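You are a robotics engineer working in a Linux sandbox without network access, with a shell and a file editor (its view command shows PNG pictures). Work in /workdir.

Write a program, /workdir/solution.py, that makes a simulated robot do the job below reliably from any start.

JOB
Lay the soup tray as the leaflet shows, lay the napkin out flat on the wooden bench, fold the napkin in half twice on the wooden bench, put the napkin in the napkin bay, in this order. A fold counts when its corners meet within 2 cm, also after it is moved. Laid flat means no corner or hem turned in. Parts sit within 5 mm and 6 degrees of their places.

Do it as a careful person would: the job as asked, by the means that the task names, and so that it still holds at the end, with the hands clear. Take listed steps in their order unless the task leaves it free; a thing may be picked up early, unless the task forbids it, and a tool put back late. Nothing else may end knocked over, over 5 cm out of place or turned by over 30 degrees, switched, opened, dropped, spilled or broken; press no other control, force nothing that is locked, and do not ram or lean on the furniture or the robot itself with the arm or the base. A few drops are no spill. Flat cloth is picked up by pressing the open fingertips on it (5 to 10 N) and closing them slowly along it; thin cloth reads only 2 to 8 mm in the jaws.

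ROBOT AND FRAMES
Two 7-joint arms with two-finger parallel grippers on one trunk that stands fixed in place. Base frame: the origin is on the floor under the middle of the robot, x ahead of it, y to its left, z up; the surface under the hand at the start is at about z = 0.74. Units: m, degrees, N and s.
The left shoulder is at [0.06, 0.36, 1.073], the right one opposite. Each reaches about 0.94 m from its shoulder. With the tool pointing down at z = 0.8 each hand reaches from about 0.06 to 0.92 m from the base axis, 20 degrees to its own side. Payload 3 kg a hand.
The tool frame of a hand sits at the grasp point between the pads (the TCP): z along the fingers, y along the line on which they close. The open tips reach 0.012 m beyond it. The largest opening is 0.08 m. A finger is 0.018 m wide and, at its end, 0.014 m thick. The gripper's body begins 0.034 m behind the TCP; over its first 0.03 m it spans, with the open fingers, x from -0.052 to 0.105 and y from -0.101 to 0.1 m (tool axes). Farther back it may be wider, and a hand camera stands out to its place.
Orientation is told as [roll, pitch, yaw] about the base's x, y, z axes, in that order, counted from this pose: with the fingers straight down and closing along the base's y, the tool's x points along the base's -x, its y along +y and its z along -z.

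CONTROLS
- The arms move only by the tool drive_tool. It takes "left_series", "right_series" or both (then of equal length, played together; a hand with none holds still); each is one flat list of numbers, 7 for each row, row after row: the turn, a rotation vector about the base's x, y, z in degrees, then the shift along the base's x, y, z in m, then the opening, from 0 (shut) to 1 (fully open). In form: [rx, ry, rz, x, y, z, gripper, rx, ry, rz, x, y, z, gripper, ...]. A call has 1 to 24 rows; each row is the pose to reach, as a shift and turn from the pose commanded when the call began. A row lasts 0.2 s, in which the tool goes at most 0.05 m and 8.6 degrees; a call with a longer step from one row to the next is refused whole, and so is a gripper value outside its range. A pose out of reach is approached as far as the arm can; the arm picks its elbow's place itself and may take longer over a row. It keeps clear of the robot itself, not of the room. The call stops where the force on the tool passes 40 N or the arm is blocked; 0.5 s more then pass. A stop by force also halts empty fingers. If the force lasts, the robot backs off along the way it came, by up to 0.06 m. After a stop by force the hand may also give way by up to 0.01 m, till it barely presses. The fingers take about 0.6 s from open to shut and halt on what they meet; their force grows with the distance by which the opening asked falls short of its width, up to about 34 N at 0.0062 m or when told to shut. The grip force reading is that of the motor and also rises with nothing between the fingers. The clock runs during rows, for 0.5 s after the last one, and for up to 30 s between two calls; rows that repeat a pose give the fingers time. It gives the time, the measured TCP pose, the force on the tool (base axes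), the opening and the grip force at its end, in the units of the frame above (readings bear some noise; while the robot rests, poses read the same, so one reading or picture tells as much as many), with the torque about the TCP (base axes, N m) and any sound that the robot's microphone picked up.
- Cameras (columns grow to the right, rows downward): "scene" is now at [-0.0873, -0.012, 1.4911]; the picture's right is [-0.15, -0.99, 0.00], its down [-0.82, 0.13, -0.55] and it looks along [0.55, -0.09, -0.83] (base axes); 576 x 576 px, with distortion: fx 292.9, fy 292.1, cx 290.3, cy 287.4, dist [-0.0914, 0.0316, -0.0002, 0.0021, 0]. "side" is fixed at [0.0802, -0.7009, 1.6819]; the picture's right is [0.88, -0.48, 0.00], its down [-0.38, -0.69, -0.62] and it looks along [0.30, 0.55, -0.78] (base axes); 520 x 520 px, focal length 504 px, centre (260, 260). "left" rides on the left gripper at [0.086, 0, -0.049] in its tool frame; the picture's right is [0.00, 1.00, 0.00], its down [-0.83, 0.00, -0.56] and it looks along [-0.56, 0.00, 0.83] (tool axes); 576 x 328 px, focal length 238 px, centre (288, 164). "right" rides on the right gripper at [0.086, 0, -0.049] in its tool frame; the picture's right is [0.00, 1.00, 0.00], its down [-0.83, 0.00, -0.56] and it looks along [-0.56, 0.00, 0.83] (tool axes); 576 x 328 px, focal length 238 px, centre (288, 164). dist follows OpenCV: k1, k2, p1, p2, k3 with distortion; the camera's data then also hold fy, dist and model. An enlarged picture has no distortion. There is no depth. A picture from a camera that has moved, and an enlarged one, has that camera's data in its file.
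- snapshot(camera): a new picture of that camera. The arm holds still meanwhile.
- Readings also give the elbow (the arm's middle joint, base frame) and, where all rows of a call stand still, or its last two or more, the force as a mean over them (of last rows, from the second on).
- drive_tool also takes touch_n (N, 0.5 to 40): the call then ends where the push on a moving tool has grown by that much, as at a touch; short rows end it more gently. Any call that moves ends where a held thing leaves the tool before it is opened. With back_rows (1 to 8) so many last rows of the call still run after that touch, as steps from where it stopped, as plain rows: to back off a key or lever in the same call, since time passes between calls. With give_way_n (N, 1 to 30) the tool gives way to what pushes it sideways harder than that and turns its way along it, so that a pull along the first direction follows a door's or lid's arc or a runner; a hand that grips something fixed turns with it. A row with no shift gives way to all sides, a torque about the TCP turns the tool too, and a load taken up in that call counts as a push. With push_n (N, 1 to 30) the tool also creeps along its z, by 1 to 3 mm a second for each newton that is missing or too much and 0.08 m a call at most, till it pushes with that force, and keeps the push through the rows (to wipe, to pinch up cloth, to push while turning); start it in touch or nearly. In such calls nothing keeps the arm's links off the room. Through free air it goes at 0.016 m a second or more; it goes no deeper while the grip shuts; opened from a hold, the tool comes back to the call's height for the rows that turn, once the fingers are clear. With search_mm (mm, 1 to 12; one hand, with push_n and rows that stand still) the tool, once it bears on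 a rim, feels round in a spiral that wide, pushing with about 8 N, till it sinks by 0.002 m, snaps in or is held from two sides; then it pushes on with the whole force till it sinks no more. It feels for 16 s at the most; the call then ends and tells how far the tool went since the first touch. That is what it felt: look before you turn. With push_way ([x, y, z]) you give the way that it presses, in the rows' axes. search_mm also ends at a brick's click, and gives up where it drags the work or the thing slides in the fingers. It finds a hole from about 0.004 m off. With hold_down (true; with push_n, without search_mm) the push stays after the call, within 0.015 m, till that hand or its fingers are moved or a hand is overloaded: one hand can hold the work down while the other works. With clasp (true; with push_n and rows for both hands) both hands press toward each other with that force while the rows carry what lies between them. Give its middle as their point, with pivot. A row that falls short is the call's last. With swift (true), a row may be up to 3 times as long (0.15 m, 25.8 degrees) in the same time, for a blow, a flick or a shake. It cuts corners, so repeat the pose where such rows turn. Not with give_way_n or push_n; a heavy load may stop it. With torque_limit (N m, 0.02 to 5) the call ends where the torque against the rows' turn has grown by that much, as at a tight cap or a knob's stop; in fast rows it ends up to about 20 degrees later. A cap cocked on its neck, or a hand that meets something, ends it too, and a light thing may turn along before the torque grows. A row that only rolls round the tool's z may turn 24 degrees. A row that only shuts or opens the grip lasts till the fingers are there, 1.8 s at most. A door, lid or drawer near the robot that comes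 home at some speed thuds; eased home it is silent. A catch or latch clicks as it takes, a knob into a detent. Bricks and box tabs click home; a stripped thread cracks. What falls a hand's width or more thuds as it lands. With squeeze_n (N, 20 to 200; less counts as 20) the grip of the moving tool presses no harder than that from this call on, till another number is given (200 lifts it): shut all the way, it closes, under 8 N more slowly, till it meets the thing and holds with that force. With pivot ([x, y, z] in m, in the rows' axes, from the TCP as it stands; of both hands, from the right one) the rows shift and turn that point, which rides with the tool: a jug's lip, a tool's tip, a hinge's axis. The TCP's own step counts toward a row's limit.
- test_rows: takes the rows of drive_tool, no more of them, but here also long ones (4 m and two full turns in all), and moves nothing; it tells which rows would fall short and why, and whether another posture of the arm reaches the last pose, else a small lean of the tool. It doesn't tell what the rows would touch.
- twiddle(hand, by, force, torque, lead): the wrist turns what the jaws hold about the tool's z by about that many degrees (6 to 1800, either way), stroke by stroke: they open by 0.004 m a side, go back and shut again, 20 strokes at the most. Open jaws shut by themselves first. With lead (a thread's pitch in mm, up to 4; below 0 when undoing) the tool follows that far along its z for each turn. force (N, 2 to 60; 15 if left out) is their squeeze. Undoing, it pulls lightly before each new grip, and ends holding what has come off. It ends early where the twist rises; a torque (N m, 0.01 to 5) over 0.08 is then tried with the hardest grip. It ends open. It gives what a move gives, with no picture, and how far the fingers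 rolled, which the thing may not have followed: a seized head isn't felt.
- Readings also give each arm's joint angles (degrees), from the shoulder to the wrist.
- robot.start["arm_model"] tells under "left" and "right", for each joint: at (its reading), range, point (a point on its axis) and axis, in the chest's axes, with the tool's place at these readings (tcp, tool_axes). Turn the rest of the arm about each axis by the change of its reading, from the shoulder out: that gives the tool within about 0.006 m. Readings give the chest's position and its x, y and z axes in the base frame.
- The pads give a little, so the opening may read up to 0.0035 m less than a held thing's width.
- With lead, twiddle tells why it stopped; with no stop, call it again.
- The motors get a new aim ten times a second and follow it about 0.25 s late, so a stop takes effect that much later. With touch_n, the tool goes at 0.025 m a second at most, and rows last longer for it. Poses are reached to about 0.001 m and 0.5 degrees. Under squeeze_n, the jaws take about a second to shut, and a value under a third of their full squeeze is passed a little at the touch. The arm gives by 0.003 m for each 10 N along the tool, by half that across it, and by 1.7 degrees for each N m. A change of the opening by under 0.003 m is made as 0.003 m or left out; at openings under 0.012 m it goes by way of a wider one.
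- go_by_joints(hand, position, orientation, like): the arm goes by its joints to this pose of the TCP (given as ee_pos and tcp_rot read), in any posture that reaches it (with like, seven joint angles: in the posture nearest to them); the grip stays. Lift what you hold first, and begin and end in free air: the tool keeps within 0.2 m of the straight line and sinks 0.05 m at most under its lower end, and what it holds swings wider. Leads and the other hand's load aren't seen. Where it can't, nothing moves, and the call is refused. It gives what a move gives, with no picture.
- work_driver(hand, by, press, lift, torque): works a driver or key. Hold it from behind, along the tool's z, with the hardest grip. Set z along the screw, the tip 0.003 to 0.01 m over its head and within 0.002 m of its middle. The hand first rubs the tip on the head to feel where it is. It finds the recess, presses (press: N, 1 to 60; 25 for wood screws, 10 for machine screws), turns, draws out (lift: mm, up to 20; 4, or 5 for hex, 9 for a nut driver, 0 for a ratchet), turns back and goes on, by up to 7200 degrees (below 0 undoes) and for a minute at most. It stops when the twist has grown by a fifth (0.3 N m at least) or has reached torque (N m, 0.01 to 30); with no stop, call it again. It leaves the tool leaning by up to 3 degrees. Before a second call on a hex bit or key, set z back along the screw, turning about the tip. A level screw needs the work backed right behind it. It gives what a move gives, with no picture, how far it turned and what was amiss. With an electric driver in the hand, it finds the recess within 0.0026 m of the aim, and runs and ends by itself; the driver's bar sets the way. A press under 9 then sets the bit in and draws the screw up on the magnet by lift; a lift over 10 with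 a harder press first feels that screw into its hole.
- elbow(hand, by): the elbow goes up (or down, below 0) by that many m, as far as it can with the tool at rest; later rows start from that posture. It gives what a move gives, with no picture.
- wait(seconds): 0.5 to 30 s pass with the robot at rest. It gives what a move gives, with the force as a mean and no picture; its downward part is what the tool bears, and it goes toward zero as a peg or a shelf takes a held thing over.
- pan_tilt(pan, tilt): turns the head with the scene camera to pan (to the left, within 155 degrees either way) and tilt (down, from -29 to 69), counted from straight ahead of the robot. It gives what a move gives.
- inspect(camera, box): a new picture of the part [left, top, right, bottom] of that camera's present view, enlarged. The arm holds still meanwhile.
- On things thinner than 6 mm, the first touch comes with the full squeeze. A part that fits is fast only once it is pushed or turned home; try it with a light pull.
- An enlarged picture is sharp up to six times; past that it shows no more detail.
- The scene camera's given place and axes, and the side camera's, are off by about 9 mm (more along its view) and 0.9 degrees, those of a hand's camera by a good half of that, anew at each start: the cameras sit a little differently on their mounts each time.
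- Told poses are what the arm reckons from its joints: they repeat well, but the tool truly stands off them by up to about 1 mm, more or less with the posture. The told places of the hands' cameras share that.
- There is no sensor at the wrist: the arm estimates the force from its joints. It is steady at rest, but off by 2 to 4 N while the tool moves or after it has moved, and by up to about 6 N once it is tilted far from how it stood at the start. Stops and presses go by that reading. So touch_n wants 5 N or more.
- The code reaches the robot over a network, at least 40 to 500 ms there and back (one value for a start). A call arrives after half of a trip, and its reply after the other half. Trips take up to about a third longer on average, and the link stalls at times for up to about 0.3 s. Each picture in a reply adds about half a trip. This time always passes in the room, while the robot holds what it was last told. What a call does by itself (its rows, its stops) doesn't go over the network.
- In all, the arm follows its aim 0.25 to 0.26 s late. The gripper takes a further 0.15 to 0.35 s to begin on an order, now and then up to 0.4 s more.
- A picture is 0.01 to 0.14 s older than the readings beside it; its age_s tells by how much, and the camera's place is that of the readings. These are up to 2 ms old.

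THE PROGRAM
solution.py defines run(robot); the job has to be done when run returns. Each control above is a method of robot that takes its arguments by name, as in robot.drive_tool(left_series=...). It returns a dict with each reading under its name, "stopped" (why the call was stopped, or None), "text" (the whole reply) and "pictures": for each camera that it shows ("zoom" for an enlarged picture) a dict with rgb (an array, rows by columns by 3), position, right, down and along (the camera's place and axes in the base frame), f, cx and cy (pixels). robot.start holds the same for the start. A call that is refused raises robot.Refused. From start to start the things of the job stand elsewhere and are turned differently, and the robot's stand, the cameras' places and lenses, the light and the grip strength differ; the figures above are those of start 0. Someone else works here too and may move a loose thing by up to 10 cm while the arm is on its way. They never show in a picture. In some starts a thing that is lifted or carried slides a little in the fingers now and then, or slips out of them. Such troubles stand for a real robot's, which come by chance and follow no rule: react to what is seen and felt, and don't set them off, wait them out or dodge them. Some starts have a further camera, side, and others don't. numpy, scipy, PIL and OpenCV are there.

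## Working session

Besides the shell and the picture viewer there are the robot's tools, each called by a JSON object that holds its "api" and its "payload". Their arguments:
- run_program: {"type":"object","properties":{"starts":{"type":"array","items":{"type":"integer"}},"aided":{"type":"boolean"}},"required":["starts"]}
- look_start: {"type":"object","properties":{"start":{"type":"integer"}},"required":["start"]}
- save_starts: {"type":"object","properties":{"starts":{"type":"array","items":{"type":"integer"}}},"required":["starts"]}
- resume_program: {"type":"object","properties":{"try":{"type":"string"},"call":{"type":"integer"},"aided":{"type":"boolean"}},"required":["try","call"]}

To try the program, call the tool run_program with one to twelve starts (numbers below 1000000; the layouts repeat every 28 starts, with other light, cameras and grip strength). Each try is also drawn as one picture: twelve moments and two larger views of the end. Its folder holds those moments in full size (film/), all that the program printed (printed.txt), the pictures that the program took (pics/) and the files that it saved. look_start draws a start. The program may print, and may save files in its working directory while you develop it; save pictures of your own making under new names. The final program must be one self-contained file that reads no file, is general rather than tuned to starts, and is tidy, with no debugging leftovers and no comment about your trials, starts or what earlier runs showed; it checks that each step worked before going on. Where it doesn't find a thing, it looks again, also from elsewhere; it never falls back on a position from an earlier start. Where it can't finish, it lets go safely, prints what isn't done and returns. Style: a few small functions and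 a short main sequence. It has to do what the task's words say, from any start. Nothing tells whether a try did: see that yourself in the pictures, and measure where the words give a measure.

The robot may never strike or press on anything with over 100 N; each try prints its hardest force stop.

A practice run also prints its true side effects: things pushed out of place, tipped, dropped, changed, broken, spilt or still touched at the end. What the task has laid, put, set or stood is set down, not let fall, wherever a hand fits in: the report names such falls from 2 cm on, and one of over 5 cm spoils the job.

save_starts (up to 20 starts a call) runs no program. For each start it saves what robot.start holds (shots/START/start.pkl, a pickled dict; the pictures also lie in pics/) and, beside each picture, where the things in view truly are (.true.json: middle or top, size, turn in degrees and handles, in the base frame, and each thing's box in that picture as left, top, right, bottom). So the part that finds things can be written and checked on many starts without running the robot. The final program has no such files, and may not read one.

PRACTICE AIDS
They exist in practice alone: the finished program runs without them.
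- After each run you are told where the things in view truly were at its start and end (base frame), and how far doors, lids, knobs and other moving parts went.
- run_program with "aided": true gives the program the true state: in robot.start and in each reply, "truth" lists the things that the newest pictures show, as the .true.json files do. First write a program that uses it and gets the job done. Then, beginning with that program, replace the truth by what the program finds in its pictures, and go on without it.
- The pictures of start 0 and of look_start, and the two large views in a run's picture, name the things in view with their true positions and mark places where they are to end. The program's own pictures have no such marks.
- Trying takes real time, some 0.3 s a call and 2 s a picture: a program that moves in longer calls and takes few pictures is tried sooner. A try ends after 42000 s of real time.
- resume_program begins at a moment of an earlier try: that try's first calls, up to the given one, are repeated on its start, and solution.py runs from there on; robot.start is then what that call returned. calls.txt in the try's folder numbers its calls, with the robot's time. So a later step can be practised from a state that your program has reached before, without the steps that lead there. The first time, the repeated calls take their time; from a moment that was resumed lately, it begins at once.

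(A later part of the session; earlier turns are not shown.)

```bash
cd /workdir && cmp solution.py final_115.py && printf 'def run(robot):\n    raise RuntimeError("clock check only")\n' > solution.py && cat part/70_napkin.py && sed -n 1,140p part/80_holding.py
```

```text
# ---------------------------------------------------------------- seeing the napkin

SIDE, PIXEL = 0.30, 0.001


def line_through(points):
    """The line that fits these points best, in homogeneous form."""
    dx, dy, x, y = cv2.fitLine(np.float32(points * 1000), cv2.DIST_HUBER, 2, 0.01, 0.01)[:, 0]
    return np.cross([x / 1000, y / 1000, 1], [dx, dy, 0])


class Sheet:
    """The napkin as seen from straight above. Its outline runs anticlockwise, in steps of 4 mm."""

    def __init__(self, view, middle, z):
        self.view, self.z, self.corner = view, z, np.asarray(middle[:2]) - 0.4
        tint, free = (ground(view, image, z, self.corner, (800, 800), PIXEL) for image in (view.tint, view.free))
        self.white = ramp(tint[..., 0], 0.8, 0.2).astype(np.float32)
        red = cv2.morphologyEx(np.uint8((tint[..., 0] > 0.4) & (tint[..., 1] < 0.05)) & free, cv2.MORPH_OPEN, np.ones((3, 3)))
        cloth = (tint[..., 0] - 2 * tint[..., 1] > 0.36) & cv2.dilate(red, disc(0.014)) & free
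        cloth = cv2.morphologyEx(cloth, cv2.MORPH_CLOSE, disc(0.014))
        rim = max(cv2.findContours(cloth, cv2.RETR_EXTERNAL, cv2.CHAIN_APPROX_NONE)[0], key=cv2.contourArea, default=np.zeros((1, 1, 2), int))
        self.mask = cv2.fillPoly(np.zeros_like(cloth), [rim], 1)
        self.share = self.mask.sum() * (PIXEL / SIDE) ** 2
        self.whole = not (cv2.dilate(self.mask, disc(0.008)) > free).any()
        rim = gaussian_filter1d(self.corner + PIXEL * rim[:, 0, ::-1], 2.5, axis=0, mode="wrap")
        run = np.r_[0, np.cumsum(np.linalg.norm(np.diff(rim, axis=0), axis=1))]
        self.outline = np.array([np.interp(np.arange(0, run[-1] + 1e-6, 0.004), run, rim[:, k]) for k in (0, 1)]).T
        self.inward = unit(np.roll(self.outline, -2, 0) - np.roll(self.outline, 2, 0))[:, ::-1] * [-1, 1]
        self.middle = (self.outline.min(0) + self.outline.max(0)) / 2

    def sample(self, image, xy):
        return map_coordinates(image, np.moveaxis((xy - self.corner) / PIXEL, -1, 0), order=1)

    def enlarged(self, arms, xy, reach):
        """What lies within reach of this place, from an enlarged picture of the left camera, which has not moved since."""
        pixels = self.view.project(np.array([at(xy + reach * towards(a), self.z) for a in range(0, 360, 45)]))
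        part = np.clip([pixels.min(0), pixels.max(0)], 0, self.view.free.shape[::-1])
        require(np.ptp(part, axis=0).min() > 20, "the napkin's corner is not to be seen")
        return Sheet(arms.look("left", [int(value) for value in part.ravel()]), xy, self.z)

    def bluntness(self, xy, out):
        """The tip that the corner about here, which points along out, would have if it were sharp, and how far it falls short of that."""
        points = self.corner + PIXEL * np.argwhere(self.mask)
        points = points[np.linalg.norm(points - xy, axis=1) < 0.06]
        require(len(points), "the napkin's corner is not to be seen")
        axes, reach = towards(heading(out) + np.array([-45, 45])).T, (points @ out).max()
        tip = (points[points @ out > reach - 0.01] @ axes.T).max(0) @ axes
        return tip, tip @ out - reach

    def hems(self):
        """How much each place of the outline is a hem: red at first, with a white line running along behind."""
        depths = np.arange(0.008, 0.043, 0.002)
        inward = unit(gaussian_filter1d(self.inward, 2, axis=0, mode="wrap"))
        across = self.sample(self.white * self.mask, self.outline[:, None] + depths[:, None] * inward[:, None])
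        across = uniform_filter1d(across, 10, axis=0, mode="wrap")
        return ramp(across[:, depths > 0.024].max(1) - across[:, depths < 0.021].max(1), 0.2, 0.5)

    def pattern(self):
        """At each place, the strength of the pattern's lines, and their bearing times four."""
        dx, dy = np.gradient(cv2.GaussianBlur(self.white, (0, 0), 2)) * cv2.erode(self.mask, disc(0.012))
        return np.hypot(dx, dy), 4 * np.arctan2(dy, dx)

    def grain(self):
        """How much each place of the outline runs along the lines of the pattern."""
        size, bearing = self.pattern()
        total, cos, sin = (self.sample(cv2.GaussianBlur(size * part, (0, 0), 12), self.outline + 0.02 * self.inward)
                           for part in (1, np.cos(bearing), np.sin(bearing)))
        bearing = 4 * np.arctan2(*gaussian_filter1d(self.inward, 3, axis=0, mode="wrap").T[::-1])
        return ramp((cos * np.cos(bearing) + sin * np.sin(bearing)) / (total + 1e-6), 0.1, 0.5)

    def is_smooth(self, limit=0.39):
        """Whether the pattern runs the same way all over, as it does not where a flap is turned back."""
        size, bearing = self.pattern()
        main = np.angle((size ** 2 * np.exp(1j * bearing)).sum())
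        askew = cv2.GaussianBlur(np.float32(size ** 2 * (1 - np.cos(bearing - main)) / 2), (0, 0), 10)
        note("askew", askew.max() / (size[self.mask > 0] ** 2).mean())  # DEV
        return askew.max() < limit * (size[self.mask > 0] ** 2).mean()

    def tips(self):
        """The square corners of the outline that look like the napkin's own: {place in the outline: point}."""
        outline, depths, tips = self.outline, np.arange(0.006, 0.058, 0.002), {}
        lines = [np.exp(-((depths - margin) / 0.005) ** 2) for margin in np.arange(0.024, 0.043, 0.003)]
        jut = ((np.roll(outline, 8, 0) / 2 + np.roll(outline, -8, 0) / 2 - outline) * self.inward).sum(1)
        for k in np.flatnonzero((jut > 0.012) & (jut == maximum_filter1d(jut, 11, mode="wrap"))):
            ahead, behind = (outline[(k + way * np.array([3, 7, 12])) % len(outline)] for way in (1, -1))
            a, b = unit(ahead[2] - ahead[0]), unit(behind[2] - behind[0])
            if 55 < angle(a, b) < 125:
                point = ahead[1] + a * np.linalg.solve(np.c_[a, -b], behind[1] - ahead[1])[0]
                white = self.sample(self.white * self.mask, point + depths[:, None, None] * a + depths[:, None] * b)
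                if max(np.corrcoef(white.ravel(), np.maximum.outer(p, q).ravel())[0, 1] for p in lines for q in lines) > 0.62:
                    tips[k] = point
        return tips

    def corner_near(self, xy, ways):
        """The corner about here between the edges that face these two ways, or None."""
        axes = towards(np.array(ways)).T
        near = (self.outline - xy) @ axes.T
        near = near[abs(near).max(1) < 0.08]
        tip = near[near.sum(1).argmax()] if len(near) else np.ones(2)
        return xy + near[np.linalg.norm(near - tip, axis=1) < 0.009].max(0) @ axes if abs(tip).max() < 0.05 else None

    def corners(self, line):
        """The corners of the quadrangle that fits the outline, anticlockwise; the first side runs about along line."""
        slope = -cv2.minAreaRect(np.float32(self.outline * [1000, -1000]))[2]
        slope += 90 * round((line - slope) / 90)
        lines = []
        for a in slope + np.arange(0, 360, 90):
            along, depth = (self.outline @ np.array([towards(a), towards(a + 90)]).T).T
            along, depth = ramp(along, along.min(), along.max()), ramp(depth, depth.min(), depth.max())
            amid = abs(along - 0.5) < 0.36
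            lines.append(line_through(self.outline[amid & (depth < depth[amid].min() + 0.4)]))
        crossings = np.cross(np.roll(lines, 1, axis=0), lines)
        return crossings[:, :2] / crossings[:, 2:]


def make_way(bench, xy):
    """Take the right hand well aside if the left one is to work at a place on its side."""
    if xy[1] < 0.08:
        bench.rest("right")


def look_at_napkin(bench, xy, span=0.42):
    """The napkin as the left camera shows it from above, sought from this place on."""
    for place in (xy, (0.75, bench.left - 0.2), (0.45, bench.left - 0.22), bench.tray, (0.8, bench.left - 0.25)):
        for _ in range(5):
            make_way(bench, place)
            yaw, slant = (30, 5) if place[1] < -0.05 else (0, np.clip((place[0] - 0.55) * 120, 0, 30))
            view = bench.view("left", place[:2] + 0.1 * span * towards(yaw), span, yaw, slant)
            sheet = Sheet(view.without(bench.pieces), place, FLOOR if bench.is_on_tray(place) else BENCH + 0.001)
            note_sheet(sheet)  # DEV
            if sheet.share < 0.06:
                break
            if sheet.whole and distance(sheet.middle, place) < 0.12:
                return sheet
            place, span = sheet.middle + 0.5 * (not sheet.whole) * (sheet.middle - place[:2]), min(span + 0.03, 0.5)
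        else:
            return sheet
    raise Unfinished("the napkin was not found")


# ---------------------------------------------------------------- handling the napkin

# The fingers, opened by GAPE, gather a pleat that is PLEAT wide, FOOT from the hem and INSET from the corner.
GAPE, PLEAT, FOOT, INSET = 0.046, 0.038, 0.019, 0.011
PUSH, FIRM_PUSH, PLUMB = 9, 16, [0, 0, -1]
DROP = SIDE - PLEAT - FOOT
HANG = DROP + 0.035
# A lay by two hands: how far the hands are out from its end, how high, and how far they lean.
# It begins SWEEP behind, so that the lower hem is brushed along the bench.
SWEEP, AMIDST = DROP + 0.06, 0.12
SLOPE = [(0.015 - SWEEP, DROP - 0.005, 0), (-0.228, 0.223, 0), (-0.167, 0.165, 0), (-0.107, 0.108, -17), (-0.047, 0.05, -34)]
LANDING = [(-0.01, 0.03, -34), (-0.003, 0.022, -31), (0, 0.014, -27), (0, 0.009, -22), (0, 0.007, 5)]
STANDBY = (np.array([0.38, -0.18, 1.03]), tool(60))


def fingertips(xy, z, rotation, way=0, tilt=0):
    """The pose with the fingertips z above this place of the bench and the hand leant by tilt towards way."""
    rotation = turn(at(towards(way + 90), 0), tilt) @ rotation
    return at(xy, BENCH + z) - 0.012 * rotation[:, 2], rotation


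class Hold:
    """Both hands at a hem, half a span from its middle. line runs from right to left hand, way out over the hem."""

    def __init__(self, middle, line, side, half):
        self.middle, self.line, self.side, self.half, self.way = np.asarray(middle), line, side, half, line + 90 * side
        self.ends = dict(zip(HANDS, middle + half * np.outer([1, -1], towards(line))))

    @classmethod
    def between(cls, a, b, inset=0.0):
        """The hold on the hem from a to b that has the cloth on its left."""
        line = (heading(b - a) + 22) % 180 - 22
        return cls((a + b) / 2, line, -np.sign(towards(line) @ (b - a)), distance(a, b) / 2 - inset)

    def to(self, middle, line):
        return Hold(middle, line, self.side, self.half)

    def within(self, hem, shift):
        """This hold on that wider one: at its right end (shift -1), in its middle (0) or at its left end (1)."""
        return self.to(hem.middle + shift * (hem.half - self.half) * towards(hem.line), hem.line)

    def wider(self, by):
        return Hold(self.middle, self.line, self.side, self.half + by)

    def reversed(self):
        """The hold that has the shut fingers in the same places and faces the other way."""
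        return Hold(self.middle - 2 * (PLEAT + FOOT) * towards(self.way), self.line, -self.side, self.half)

    def corners(self):
        return dict(zip(HANDS, self.middle + (self.half + INSET) * np.outer([1, -1], towards(self.line))))

    def lean(self, hand, xy, z=0.0, tilt=0):
        """How far this hand leans away from the other one at this place, for room and reach."""
        reach = max(distance(xy + 0.207 * np.sin(np.radians(a)) * towards(self.way), SHOULDER[hand]) for a in (tilt, max(tilt, 0)))
        return max(15 * ramp(self.half, 0.11, 0.06), 20 * ramp(reach, 0.765, 0.83),
                   22 * ramp(self.half, 0.125, 0.09) * ramp(self.line, 85, 60) * (z > 0.085))

    def poses(self, out=0.0, z=0.0, tilt=0, opening=0.0):
        """The inner fingers behind the pleat, or so far out from there. The hands lean about the cloth that they grip."""
        poses = {}
        for hand, outward in zip(HANDS, (self.line, self.line + 180)):
            xy = self.ends[hand] + (out + opening / 2 - PLEAT - FOOT) * towards(self.way)
            lean = self.lean(hand, xy, z, tilt)
            offset = 0.009 * np.sin(np.radians(lean))
            pose = fingertips(xy - offset * towards(outward), z + offset, tool(outward + 180, -lean), self.way, tilt)
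            poses[hand] = eased(hand, *pose) if z > 0.05 else pose
        return poses

    def footed(self):
        """The hold, drawn in till the lowest edge of each leaning finger is where its middle was."""
        left, right = (0.007 * ramp(self.lean(hand, xy - (FOOT + PLEAT / 2) * towards(self.way)), 0, 10) for hand, xy in self.ends.items())
        return Hold(self.middle + (right - left) / 2 * towards(self.line), self.line, self.side, self.half - (left + right) / 2)

    def astride(self, z, tilt=0):
        """The open fingers over the place of the pleat."""
        return self.footed().poses((PLEAT - GAPE) / 2, z, tilt, GAPE)

    def __str__(self):  # DEV
        return _fmt((self.middle, float(self.line), int(self.side), self.half))  # DEV


def awkwardness(relief, poses):
    """The cost of these poses by room, by reach, and by how near the right hand is to the left shoulder."""
    cost = 0
    for hand, (position, rotation) in poses.items():
        strained = strain(hand, position, rotation)
        cost += relief.crowding(hand_points(GAPE) @ rotation.T + position) + 1.5 * strained ** 2 + 40 * max(strained - 0.9, 0)
    return cost + (150 * max(0.34 - off_left_shoulder(*poses["right"], (0, 0.207)), 0) if "right" in poses else 0)


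def off_left_shoulder(position, rotation, backs=(0.207,)):
    """How far the wrist, or the nearest of these places behind the fingers, is from the left shoulder."""
    return min(distance(position - back * rotation[:, 2], SHOULDER["left"]) for back in backs)


def effort(relief, poses):
    """The cost of pressing in these poses; near its shoulder the left arm judders when it presses on cloth."""
    apart = off_left_shoulder(*poses["left"]) if "left" in poses else 1
    return awkwardness(relief, poses) + 100 * max(0.475 - apart, 0) + 700 * max(0.415 - apart, 0)


def crossing(hold, out=0.0):
    """The cost of the right arm's coming near the left one, with the hands so far out from this hold."""
    x, y = hold.middle + (out - PLEAT - FOOT) * towards(hold.way)
    excess = [(y - 0.26 - 0.0042 * hold.line) / 0.025, (x - 0.56 - 0.006 * hold.line) / 0.03, (20 - hold.line) / 20, (hold.line - 120) / 20]
    return np.sum(np.maximum(excess, 0) ** 2)


def hold_effort(relief, hold):
    return effort(relief, hold.astride(0.008)) + crossing(hold)


def hang_effort(hold, out):
    """The cost of holding the napkin up so far out from this hold."""
    poses = hold.poses(out, HANG)
    stretched, (x, y, _) = max(stretch(hand, *pose) for hand, pose in poses.items()), poses["right"][0]
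    return 40 * max(stretched - 0.75, 0) + crossing(hold, out) / 2 + 500 * (max(0.26 - x, 0) + max(y - 0.39, 0))


def is_free(bench, relief, points, margin):
    """Whether all these places are on the bare bench."""
    on_bench = (points[:, 0] > bench.front + margin) & (points[:, 1] < bench.left - margin)
    return on_bench.all() and relief.grown[(-1, *cells(points))].max() < BENCH + 0.005


def creases(corners):
    """The holds that pinch the flat napkin up along one of its two middle lines, to be drawn out to either side."""
    middles = (corners + np.roll(corners, -1, 0)) / 2
    holds = [Hold.between(middles[k], middles[k - 2], INSET) for k in range(4)]
    return [hold.to(hold.middle + (FOOT + PLEAT / 2) * towards(hold.way), hold.line) for hold in holds]


def survey(bench, pitch=0.025):
    """The places where the napkin can be spread: for each, by the way that a hem faces, its cost, its hold and the cost of halving it."""
    relief, squares = bench.relief(), []
    points = box((-0.155, -0.155, 0), (0.155, 0.155, 0), 0.03)
    for x, y, slope in itertools.product(np.arange(0.18, 0.4, pitch), np.arange(0.17, 0.46, pitch), range(0, 90, 10)):
        middle = np.array([bench.front + x, bench.left - y])
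```

{"api": "run_program", "payload": {"starts": [0], "aided": true}}

```text
start 0: the program crashed; ended at 0 s after 0 calls; force stops 0; side effects: none; picture: runs/116_start0/film.png
truly, at the start (base frame, m): soup tray middle [0.437, -0.112, 0.751], turned 179.0 degrees; straw bowl stand middle [0.308, -0.379, 0.762], turned -90.0 degrees; clay soup bowl middle [0.313, -0.507, 0.781], turned -90.0 degrees; soup bowl lid middle [0.423, -0.463, 0.771], turned -90.0 degrees; sauce dish middle [0.555, -0.424, 0.767], turned -90.0 degrees; sauce dish middle [0.556, -0.514, 0.767], turned -90.0 degrees; sauce dish middle [0.459, -0.584, 0.762], turned 88.0 degrees; cork coaster middle [0.414, -0.359, 0.757], turned -90.0 degrees; red clay tumbler middle [0.498, -0.358, 0.786], turned -90.0 degrees; salt shaker middle [0.662, -0.369, 0.769], turned -43.0 degrees; napkin middle [0.795, 0.342, 0.754], its own corners [[0.754, 0.314, 0.741], [0.715, 0.382, 0.741], [0.784, 0.447, 0.75], [0.878, 0.253, 0.741]], 35% lying open; wooden bench top [0.63, -0.1, 0.74], turned -90.0 degrees; napkin bay top [0.499, -0.066, 0.746], turned 179.0 degrees; tray leaflet middle [0.782, -0.052, 0.873], turned -92.0 degrees; table ware board middle [0.42, -0.445, 0.745], turned -90.0 degrees
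truly, at the end (base frame, m): soup tray middle [0.437, -0.112, 0.751], turned 179.0 degrees; straw bowl stand middle [0.308, -0.379, 0.762], turned -90.0 degrees; clay soup bowl middle [0.313, -0.507, 0.781], turned -90.0 degrees; soup bowl lid middle [0.423, -0.463, 0.771], turned -90.0 degrees; sauce dish middle [0.555, -0.424, 0.767], turned -90.0 degrees; sauce dish middle [0.556, -0.514, 0.767], turned -90.0 degrees; sauce dish middle [0.459, -0.584, 0.762], turned 88.0 degrees; cork coaster middle [0.414, -0.359, 0.757], turned -90.0 degrees; red clay tumbler middle [0.498, -0.358, 0.786], turned -90.0 degrees; salt shaker middle [0.662, -0.369, 0.769], turned -43.0 degrees; napkin middle [0.795, 0.342, 0.754], its own corners [[0.754, 0.314, 0.741], [0.715, 0.382, 0.741], [0.784, 0.447, 0.75], [0.878, 0.253, 0.741]], 35% lying open; wooden bench top [0.63, -0.1, 0.74], turned -90.0 degrees; napkin bay top [0.499, -0.066, 0.746], turned 179.0 degrees; tray leaflet middle [0.782, -0.052, 0.873], turned -92.0 degrees; table ware board middle [0.42, -0.445, 0.745], turned -90.0 degrees
Traceback (most recent call last):
  File "solution.py", line 2, in run
    raise RuntimeError("clock check only")
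RuntimeError: clock check only
```

```bash
cd /workdir && cp final_115.py solution.py
```

```text
(no output)
```

```bash
cd /workdir && sed -n 1,135p part/50_bench.py && sed -n 140,215p part/80_holding.py
```

```text
# ---------------------------------------------------------------- the bench and what stands on it

CELL, CORNER, CELLS = 0.002, np.array([-0.1, -1.0]), (650, 950)
MARGINS = (0.004, 0.007, 0.011, 0.018)
COUNTS = {"lid": 1, "bowl": 1, "tumbler": 1, "stand": 1, "coaster": 1, "shaker": 1, "dish": 3}
WARE, REST = (0.48, -0.47), {"left": np.array([0.42, 0.56, 1.02]), "right": np.array([0.42, -0.56, 1.02])}


def cells(points):
    index = np.clip(np.rint((np.asarray(points)[..., :2] - CORNER) / CELL).astype(int), 0, np.subtract(CELLS, 1))
    return index[..., 0], index[..., 1]


def disc(radius):
    reach = int(radius / CELL + 0.5)
    return np.uint8(np.hypot(*np.mgrid[-reach:reach + 1, -reach:reach + 1]) <= radius / CELL + 0.3)


def tray_points(tray):
    tops = [box((x0, y0, height), (x1, y1, height), 0.003) for x0, y0, x1, y1, height in WALLS]
    points = np.vstack([*tops, box((-0.16, -0.145, 0), (0.16, 0.145, 0), 0.005), TRAY_EDGES[:, [0, 1, 4]]])
    return np.c_[on_tray(tray, points), FLOOR + points[:, 2]]


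def leaflet_body(leaflet):
    """The leaflet's sloping face and the prop behind it."""
    across, up, _ = box((-0.21, 0, 0), (0.21, 0.4, 0), 0.005).T
    points = leaflet_points(leaflet[None], across, up)[0]
    return np.c_[points[:, :2], np.minimum(points[:, 2], BENCH + 0.267)]


def moved_with(piece, before, after):
    """The piece after the tray under it has gone from one pose to the other."""
    return piece.within(at(before, 0), turn(UP, before[2])).moved(at(after, 0), turn(UP, after[2]))


class Relief:
    """The height of what stands on the bench, cell by cell, grown sideways by each of the margins."""

    def __init__(self, ground_heights, points):
        heights = ground_heights.copy()
        np.maximum.at(heights, cells(points), points[:, 2])
        self.grown = np.array([cv2.dilate(heights, disc(margin)) for margin in MARGINS])

    def rise(self, points):
        """For each margin, how far the points would have to rise to be clear."""
        return (self.grown[(slice(None), *cells(points))] - points[:, 2]).max(1)

    def crowding(self, points):
        return np.dot(self.rise(points) > -0.001, (20, 3, 1, 0.3))


class Bench:
    """Where everything was last seen, and the moves that keep clear of it. held is the piece in the right tool's frame."""

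    def __init__(self, arms):
        self.arms, self.tray, self.leaflet, self.held, self.front, self.left = arms, None, None, None, None, None
        self.pieces, self.vacated = [], []
        self.heights = np.full(CELLS, BENCH, np.float32)
        for shoulder in SHOULDER.values():
            cv2.circle(self.heights, tuple(int(k) for k in cells(shoulder)[::-1]), int(0.11 / CELL), 1.15, -1)

    def relief(self, without=None):
        points = [np.zeros((0, 3))] + [piece.skin() for piece in self.pieces if piece is not without]
        points += [] if self.tray is None else [tray_points(self.tray)]
        points += [] if self.leaflet is None else [leaflet_body(self.leaflet)]
        return Relief(self.heights, np.vstack(points))

    def room(self, xy):
        """Whether a piece can stand here, as far as the bench's edges, the leaflet and the clutter go."""
        ahead, across = in_tray(self.leaflet, xy)
        on_bench = xy[0] > self.front + 0.012 and xy[1] < self.left - 0.012
        return on_bench and self.heights[cells(xy)] < BENCH + 0.02 and not (-0.005 < ahead < 0.25 and abs(across) < 0.21)

    def is_on_tray(self, xy):
        return np.all(abs(in_tray(self.tray, xy)) < [0.16, 0.145])

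    def levels(self, xy):
        """The heights of what a piece may stand on here."""
        return (FLOOR,) if self.is_on_tray(xy) else (BENCH, BENCH + 0.01)

    def route(self, hand, position, rotation):
        """Poses that lead up, across at the lowest safe height, and down to this pose."""
        relief, start = self.relief(), self.arms.pose(hand)
        solid = np.vstack([hand_points(self.arms.width(hand))] + ([self.held.skin()] if self.held and hand == "right" else []))
        yaws = [yaw_and_lean(hand, *pose)[0] for pose in (start, (position, rotation))]
        count = int(max(np.linalg.norm(position - start[0]) / 0.04, abs(yaws[1] - yaws[0]) / 6.5)) + 2
        straight = between(hand, start, (position, rotation), np.linspace(0, 1, count))
        level, way = BENCH, straight
        for _ in range(2):
            rises = [(p[2], relief.rise(solid @ r.T + p)[-1] + 0.015) for p, r in way]
            level = max([level] + [z + rise for z, rise in rises if rise > 0])
            way = [eased(hand, at(p, max(p[2], level)), r) for p, r in straight]
        return way[int(start[0][2] > level):] + [(position, rotation)] * int(position[2] < level)

    def travel(self, hand, position, rotation, opening=None):
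        """Move over everything on the bench to this pose, or as near to it as the arm comes with ease."""
        for _ in range(3):
            way = self.route(hand, position, rotation)
            stopped = self.arms.go(*({hand: (*pose, opening if k else None)} for k, pose in enumerate(way, len(way) == 1)))
            if not stopped or "left the tool" in stopped:
                return
            here, turned = self.arms.pose(hand)
            self.arms.go({hand: eased(hand, at(here, max(here[2], BENCH + 0.22)), turned)})
            self.arms.repose(hand, *eased(hand, at(position, max(position[2], BENCH + 0.24)), rotation))
        raise Unfinished(f"the {hand} arm cannot get to {np.round(position, 2)}")

    def rest(self, hand):
        self.travel(hand, REST[hand], tool(0), FULLY_OPEN)

    def look(self, hand):
        return self.arms.look(hand).without([self.held.moved(*self.arms.pose("right"))] if self.held else [])

    def view(self, hand, xy, span, yaw, slant, z=BENCH, spin=0):
        """A picture of this place from so far away, or from as near to that as the arm gets."""
        target = at(xy, z)
        position, rotation = viewpoint(target, span, yaw, slant, spin)
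        leans = [turn(np.cross(UP, target - SHOULDER[hand]), lean) for lean in sorted(range(-30, 31, 2), key=abs)]
        pose = min(((target + lean @ (position - target), lean @ rotation) for lean in leans), key=lambda pose: max(stretch(hand, *pose), 0.74))
        with contextlib.suppress(Unfinished):
            self.travel(hand, *pose, None if self.held else FULLY_OPEN)
        return self.look(hand)

    def pieces_at(self, tray):
        """The pieces as they stand if the tray has this pose; what stands on it has gone along."""
        return [moved_with(p, self.tray, tray) if self.is_on_tray(p.middle) else p for p in self.pieces]

    def sightings(self, hand, before=None):
        """Look for the tray from one place after another. Yields each likely pose with three views of it."""
        side = 1 if hand == "right" else -1
        for xy in ((0.45, -0.05), (0.45, -0.25), (0.45, 0.1), (0.38, -0.1)):
            overview = self.view(hand, xy, 0.48, 0, 0)
            guesses = [search_tray(overview, before)] + ([] if before is None else [before])
        middle = np.array([bench.front + x, bench.left - y])
        if is_free(bench, relief, on_tray([*middle, slope], points), 0.015):
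            corners = middle + SIDE / 2 ** 0.5 * towards(slope - 45 + np.arange(0, 360, 90)).T
            hems = [Hold.between(corners[k], corners[k - 3], INSET) for k in range(4)]
            halving = [hold_effort(relief, hold) for hold in creases(corners)[:2]]
            squares.append({slope + 90 * k: (hold_effort(relief, hem), hem, halving[k % 2]) for k, hem in enumerate(hems)})
    return squares if len(squares) > 120 or pitch < 0.015 else survey(bench, pitch / 2)


def holding(arms):
    return [hand for hand in HANDS if arms.opening[hand] == 0 and 0.0006 < arms.width(hand) < 0.03]


def has_brought(arms, poses, within):
    """Whether both hands are this near to their poses and still hold the cloth."""
    return holding(arms) == list(HANDS) and all(np.linalg.norm(arms.pose(hand)[0] - poses[hand][0]) < within for hand in HANDS)


def hover(bench, poses, opening):
    """Bring the hands to these poses from above, one after the other and each in its natural posture."""
    arms, middle = bench.arms, np.mean([position for position, _ in poses.values()], axis=0)
    for hand, (position, rotation) in poses.items():
        above = eased(hand, at(position + 0.05 * unit(position - middle), BENCH + 0.17), rotation)
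        bench.travel(hand, *above, opening)
        arms.repose(hand, *above)
    lower = {hand: (at(position, max(position[2], BENCH + 0.06)), rotation) for hand, (position, rotation) in poses.items()}
    require(not arms.go(lower, poses, hold=1), "the hands cannot get to the napkin")


def press(arms, hands):
    """Let the fingertips sink from just above the cloth till they bear on it."""
    for rows, push in ((5, 7), (3, PUSH), (3, PUSH), (3, PUSH), (3, PUSH)):
        before = [arms.pose(hand)[0][2] for hand in hands]
        require(not arms.go({hand: () for hand in hands}, rows=rows, push_n=push, push_way=PLUMB), "the fingers met something hard")
        if push == PUSH and all(z - arms.pose(hand)[0][2] < 0.0015 or arms.state[hand + "_contact_force"][2] > 7 for z, hand in zip(before, hands)):
            break
    require(all(arms.pose(hand)[0][2] < BENCH + 0.037 for hand in hands), "something hard lies under the napkin")


def work_fingers(arms, hands, opening, outward, push=PUSH):
    """Open or close the fingers slowly while they press; with outward, only the finger on that side moves."""
    goal = {}
    for hand in hands:
        position, rotation = arms.pose(hand)
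        goal[hand] = position + (opening - arms.opening[hand]) / 2 * (rotation[:2, 1] @ outward) * rotation[:, 1], None, opening
    arms.go(goal, rows=10, hold=2 * (opening > 0.012), push_n=push, push_way=PLUMB)


def pinch(arms, hands, outward):
    """Press the open fingertips on the cloth, close them slowly along it and grip what they have gathered."""
    press(arms, hands)
    work_fingers(arms, hands, 0.008, outward)
    arms.go({hand: (arms.pose(hand)[0] + 0.001 * UP, None, 0.0) for hand in hands}, hold=2)
    if any(arms.state[hand + "_grip_force"] < 15 for hand in hands):
        arms.go({hand: (arms.pose(hand)[0] + 0.002 * UP,) for hand in hands}, hold=3)
    if weak := [hand for hand in holding(arms) if arms.state[hand + "_grip_force"] < 8]:
        arms.go({hand: (None, None, 0.014) for hand in weak}, hold=1)
        arms.go({hand: (None, None, 0.0) for hand in weak}, hold=4)
        note("WEAK", weak, [arms.state[hand + "_grip_force"] for hand in weak])  # DEV
    note_cloth(arms, "pinched")  # DEV
    arms.misses = 0 if holding(arms) == list(hands) else arms.misses + 1
    if arms.misses and len(hands) == 2:
        press(arms, hands)
        work_fingers(arms, hands, GAPE, outward)
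    require(not arms.misses, "the fingers missed the napkin")


def lower_cloth(bench, hands):
    """Lower the cloth that these hands hold onto the bench, well in from its edges. Returns why that stopped, or None."""
    relief, poses = bench.relief(), {hand: bench.arms.pose(hand) for hand in hands}
    middle = np.mean([position for position, _ in poses.values()], axis=0)
    shift = (middle[2] > BENCH + 0.1) * at(np.clip(middle[:2], (bench.front + 0.2, -1), (1, bench.left - 0.13)) - middle[:2], 0)
    drop = max(-max(relief.rise(hand_points(GAPE) @ r.T + p + shift)[1] for p, r in poses.values()) - 0.006, 0)
    return bench.arms.go(*({hand: (p + shift - z * UP,) for hand, (p, _) in poses.items()} for z in (0, drop)), step=0.03)
```

```bash
cd /workdir && sed -n 185,296p part/82_spreading.py && cat dev/t88.py dev/t89.py && grep -h "^bay" runs/11[23]_*/log.txt runs/103_*/log.txt | awk '{print $3}' | sort | uniq -c
```

```text
    else:
        hover(bench, hold.astride(0.045), GAPE)
    hold = take(arms, hold, towards(hold.way))
    hold = hold.reversed() if over else hold
    carry(arms, hold, hold.within(*place), -AMIDST, HANG)
    end = draw_taut(arms, hold.within(*place), -AMIDST).within(*place)
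    shake(arms, end, -AMIDST)
    require(not arms.go(end.poses(-SWEEP, HANG), step=0.03, hold=2), "the napkin could not be carried")
    note_cloth(arms, "settled")  # DEV
    arms.go(*(end.poses(*step) for step in SLOPE), step=0.035)
    require(has_brought(arms, end.poses(*SLOPE[-1]), 0.025), "the napkin could not be drawn out")
    set_down(arms, end)
    return end


def kite_pose(head, way, back, z):
    """The left hand's pose so far back from where it lays the napkin's head."""
    return fingertips(head - back * towards(way), z, tool(way % 180 - 90))


def plan_kite(bench):
    """The place and the way to which one hand best draws the napkin, so that both can then take a hem beside its head."""
    def cost(kite):
        head, way = kite
        right, left = head - 0.28 * towards(way + np.array([20, -20])).T
        hems = [min(hold_effort(relief, hem), 20) for hem in (Hold.between(right, head, 0.03), Hold.between(head, left, 0.03))]
        at_head, at_tail = (effort(relief, {"left": kite_pose(head, way, back, 0.01)}) for back in (0, 0.33))
        hanging = stretch("left", *eased("left", *kite_pose(head, way, 0.41, 0.41)))
        return sum(hems) + 2 * at_head + min(at_tail, 20) / 2 + 10 * hanging ** 2 + 6 * (way > 180)

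    relief, shape = bench.relief(), np.array([(0.03, 0), (-0.12, 0.06), (-0.12, -0.06), (-0.25, 0.11), (-0.25, -0.11), (-0.33, -0.08), (-0.39, 0)])
    kites = [(np.array([x, bench.left - y]), way) for x in np.arange(0.47, 0.8, 0.03) for y in np.arange(0.05, 0.5, 0.03)
             for way in (*range(30, 101, 10), *range(220, 281, 10))]
    kites = [(head, way) for head, way in kites if is_free(bench, relief, on_tray([*head, way], shape), 0.01)]
    require(kites, "there is no room on the bench for the napkin")
    note("kite", min(kites, key=cost), min(map(cost, kites)))  # DEV
    return min(kites, key=cost)


def choose_pinch(bench, sheet, shunned):
    """The left hand's pose for a pinch at a corner of the cloth, or else at its edge, but on the tray in its middle."""
    def cost(option):
        xy, extra, (position, rotation) = option
        return (effort(relief, {"left": (position - 0.008 * UP, rotation)}) + relief.crowding(wrist_points("left", position, rotation))
                + extra - 10 * distance(xy, sheet.middle) + sum(8 * ramp(distance(xy, place), 0.16, 0.04) for place in shunned))

    relief, tips, options = bench.relief(), sheet.tips(), []
    places = [(sheet.outline[k] + 0.028 * sheet.inward[k], 4 * (k not in tips)) for k in [*tips, *range(0, len(sheet.outline), 6)]]
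    if bench.is_on_tray(sheet.middle):
        places = [(sheet.middle + 0.02 * towards(a), 0) for a in range(0, 360, 45)]
    for xy, extra in places:
        if sheet.sample(sheet.mask, xy + 0.012 * towards(np.arange(0, 360, 60)).T).all() and xy[0] > bench.front + 0.03 and xy[1] < bench.left - 0.03:
            z, bearing = 0.016 + 0.008 * bench.is_on_tray(xy), heading(xy - SHOULDER["left"][:2])
            options += [(xy, extra + abs(lean) / 20, fingertips(xy, z, tool(bearing + yaw, lean)))
                        for yaw, lean in ((0, 0), (-60, 0), (-120, 0), (60, 0), (0, -12), (0, -20), (0, 14), (0, 26), (-170, 20), (-170, 30))]
    require(options, "the napkin lies where it cannot be picked up")
    note("by one", min(map(cost, options)), min(options, key=cost)[:2])  # DEV
    return min(options, key=cost)[2]


def lay_by_one(bench, pose, head, way):
    """Lift the napkin with the left hand and draw it out along way, up to the place for its head."""
    arms, length = bench.arms, 0.39
    hover(bench, {"left": pose}, 0.04)
    pinch(arms, ["left"], np.zeros(2))
    middle = head - length / 2 * towards(way)
    lift = [(pose[0] + (length + 0.03 if bench.is_on_tray(pose[0]) else 0.1) * UP, pose[1]),
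            (at(pose[0][:2] + 0.3 * (middle - pose[0][:2]), BENCH + length + 0.05), pose[1])]
    slope = [kite_pose(head, way, z, z) for z in (length + 0.02, 0.3, 0.2, 0.1, 0.008)]
    stopped = arms.go(*({"left": eased("left", *step)} for step in lift + slope[:1]), step=0.04, hold=2)
    require(not stopped and not arms.go(*({"left": eased("left", *step)} for step in slope[1:]), step=0.04), "the napkin could not be carried")
    press(arms, ["left"])
    work_fingers(arms, ["left"], 0.04, np.zeros(2))


def spread(bench, squares, near):
    """Lay the napkin out again and again, each time by a longer stretch of hem, till it lies flat.

    A corner that keeps turning under is brought to the top by turning the napkin over.
    Returns the napkin and the hold on the hem that was laid last, if any.
    """
    (head, way), ease = plan_kite(bench), ease_of_lays(bench.relief(), squares)
    holds, shunned, lays, most, stalled, eared = [], [], [], 0, 0, False
    for tries in range(80):
        sheet = look_at_napkin(bench, near)
        sheet, ears, is_flat = examine(bench, sheet, 0.4 * ramp(tries, 14, 30)) if sheet.share > 0.95 else (sheet, [], False)
        if is_flat:
            return sheet, lays[-1] if lays else None
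        require(_D["sim"] < _D.get("limit", 1e9), "out of practice time")  # DEV
        most, stalled = (sheet.share, 0) if sheet.share > most + 0.05 else (most, stalled + (not holds))
        over = bool(ears and eared) and len(holds) < 3
        eases = {(-side if over else side, wide): value for (side, wide), value in ease.items()}
        choice = choose_hold(bench, sheet, eases, holds[:-2], lays, ears) if stalled < (10 if sheet.share > 0.8 else 4) else None
        try:
            if choice:
                holds.append(choice[0])
                note("OVER", over, eared)  # DEV
                end = lay_by_two(bench, squares, *choice, over)
                lays = lays + [end] if lays and towards(choice[0].way) @ towards(lays[-1].way) > 0.8 else [end]
                holds, shunned, near = [], [], end.middle - SIDE / 2 * towards(end.way)
                eared, most = (False, 0) if over else (eared or bool(ears), most)
            else:
                pose = choose_pinch(bench, sheet, shunned)
                shunned.append(pose[0])
                lay_by_one(bench, pose, head, way)
                holds, shunned, lays, near, most, eared = [], [head], [], head - 0.16 * towards(way), 0, False
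        except Unfinished as trouble:
            report(bench, f"Trying again, because {trouble}.")
            note("TROUBLE", trouble)  # DEV
            near = sheet.middle
        withdraw(bench)
    raise Unfinished("the napkin could not be laid flat")
"""bay cases with corner zooms"""
import sys,re,ast; exec(open('/workdir/dev/lib.py').read())
gap=lambda K: max(np.linalg.norm(a-b) for a,b in itertools.combinations(K,2))
def cases(runs):
  out=[]
  for r in runs:
    for d in sorted(glob.glob('/workdir/runs/%s_start*/log.txt'%r)):
      for l in open(d,errors='ignore'):
        if m:=re.match(r' sheet v(\d+) .*?\[(\S+) (\S+)\]',l): last=int(m[1]); mid=np.array([float(m[2]),float(m[3])])
        if m:=re.match(r'bay \((\S+) (\S+)\)',l): way=float(m[1])
        if m:=re.match(r'  cornerzoom (\d+) .*K (\[\[.*\]\])',l): out.append(dict(run=d.split('/')[-2],wide=last,zoom=int(m[1]),K=np.array(ast.literal_eval(m[2]))/1000,way=way,mid=mid))
  return sorted(out,key=lambda c:-gap(c['K']))
if __name__=='__main__':
  T=[]
  for c in cases(['103','112','113']):
    K=c['K']
    if gap(K)>0.045: continue
    v=getview(c['run'],c['zoom']); o=towards(c['way']); s=towards(c['way']-90); s=s*np.sign((K.mean(0)[:2]-c['mid'])@s); N=200
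    g=np.linspace(-0.07,0.03,N); P=K.mean(0)[:2]+g[None,:,None]*s+g[::-1,None,None]*o
    im=v.sample(v.rgb,v.project(np.dstack([P,np.full((N,N),0.750)]))); im=np.uint8(np.clip(im*200/np.percentile(im,95),0,255))[...,::-1].copy()
    for k in K:
        q=v.eye+(k-v.eye)*(0.750-v.eye[2])/(k[2]-v.eye[2]); q=q[:2]-K.mean(0)[:2]
        cv2.circle(im,(int((q@s+.07)*2000),int((.03-q@o)*2000)),2+int((k[2]-.746)*300),(0,255,0),1)
    cv2.putText(im,'%s:%d g%d'%(c['run'].replace('_start','_'),c['zoom'],1000*gap(K)),(2,195),0,0.45,(0,255,255),1); T.append(im)
  T=(T+[T[0]*0]*40)[:40]; cv2.imwrite('/workdir/view/a.png',np.vstack([np.hstack(T[i:i+8]) for i in range(0,40,8)]))
"""per-layer offsets (out, sideways, z) from the bottom layer's corner, after fold 2 and in the bay"""
import sys,re,glob,ast,numpy as np,itertools
np.set_printoptions(suppress=True,precision=1,linewidth=200)
def K_of(l):
    m=re.search(r'K (\[\[.*\]\])',l); return None if not m else np.array(ast.literal_eval(m[1]),float)
R=[]
for r in sys.argv[1:]:
  for d in sorted(glob.glob('/workdir/runs/%s_start*/log.txt'%r)):
    st={}
    for l in open(d,errors='ignore'):
        if l.startswith('STAGE 0'): st={}
        if m:=re.match(r' sheet .*?\[(\S+) (\S+)\]',l): mid=np.array([float(m[1]),float(m[2])])*1000
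        if l.startswith('  draped'): st['dr']=K_of(l)
        if l.startswith('  hang'): st['hang']=K_of(l)
        if l.startswith('STAGE 1'): st['s']=K_of(l); st['smid']=mid
        if l.startswith('STAGE 2'): st['q']=K_of(l); st['qmid']=mid
        if l.startswith('bay '): st['way']=float(re.match(r'bay \((\S+)',l)[1]); st['tilt']=l.split()[2]
        if l.startswith('  in bay'): st['in']=K_of(l)
        if l.startswith('STAGE 3') and 'way' in st and K_of(l) is not None and st.get('q') is not None:
            S=st['s']; sg=np.sign(S[:,0].mean()-st['smid'][0]); left=np.argsort(-S[:,1])[:2]; right=np.argsort(-S[:,1])[2:]
            H=st['hang']; up=lambda p:(p[np.argsort(-sg*H[p,0])])   # the half that faces the open side lies below
            r0,r1=up(right); l0,l1=up(left); order=[r0,r1,l1,l0]
            fr=lambda K,o,s:np.c_[(K[order]-K[order[0]])[1:,:2]@o,(K[order]-K[order[0]])[1:,:2]@s,(K[order]-K[order[0]])[1:,2]].ravel()
            K=K_of(l); w=np.radians(st['way']); o=np.array([np.cos(w),np.sin(w)]); s=np.array([o[1],-o[0]]); s*=np.sign((K.mean(0)[:2]-mid)@s)
            a=fr(st['q'],np.array([sg,0]),np.array([0,-1])); b=fr(K,o,s); R.append((a,b)); print(d.split('/')[-2].replace('_start','_'),int(sg),a.astype(int),b.astype(int))
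R=np.array(R); print('q mean',R[:,0].mean(0),'sd',R[:,0].std(0)); print('end mean',R[:,1].mean(0),'sd',R[:,1].std(0)); D=R[:,1]-R[:,0]; print('change',D.mean(0),'sd',D.std(0))
print('corr',[round(np.corrcoef(R[:,0,k],R[:,1,k])[0,1],2) for k in range(9)])
      2 0)
      4 18)
      1 26)
      4 33)
     33 40)
```

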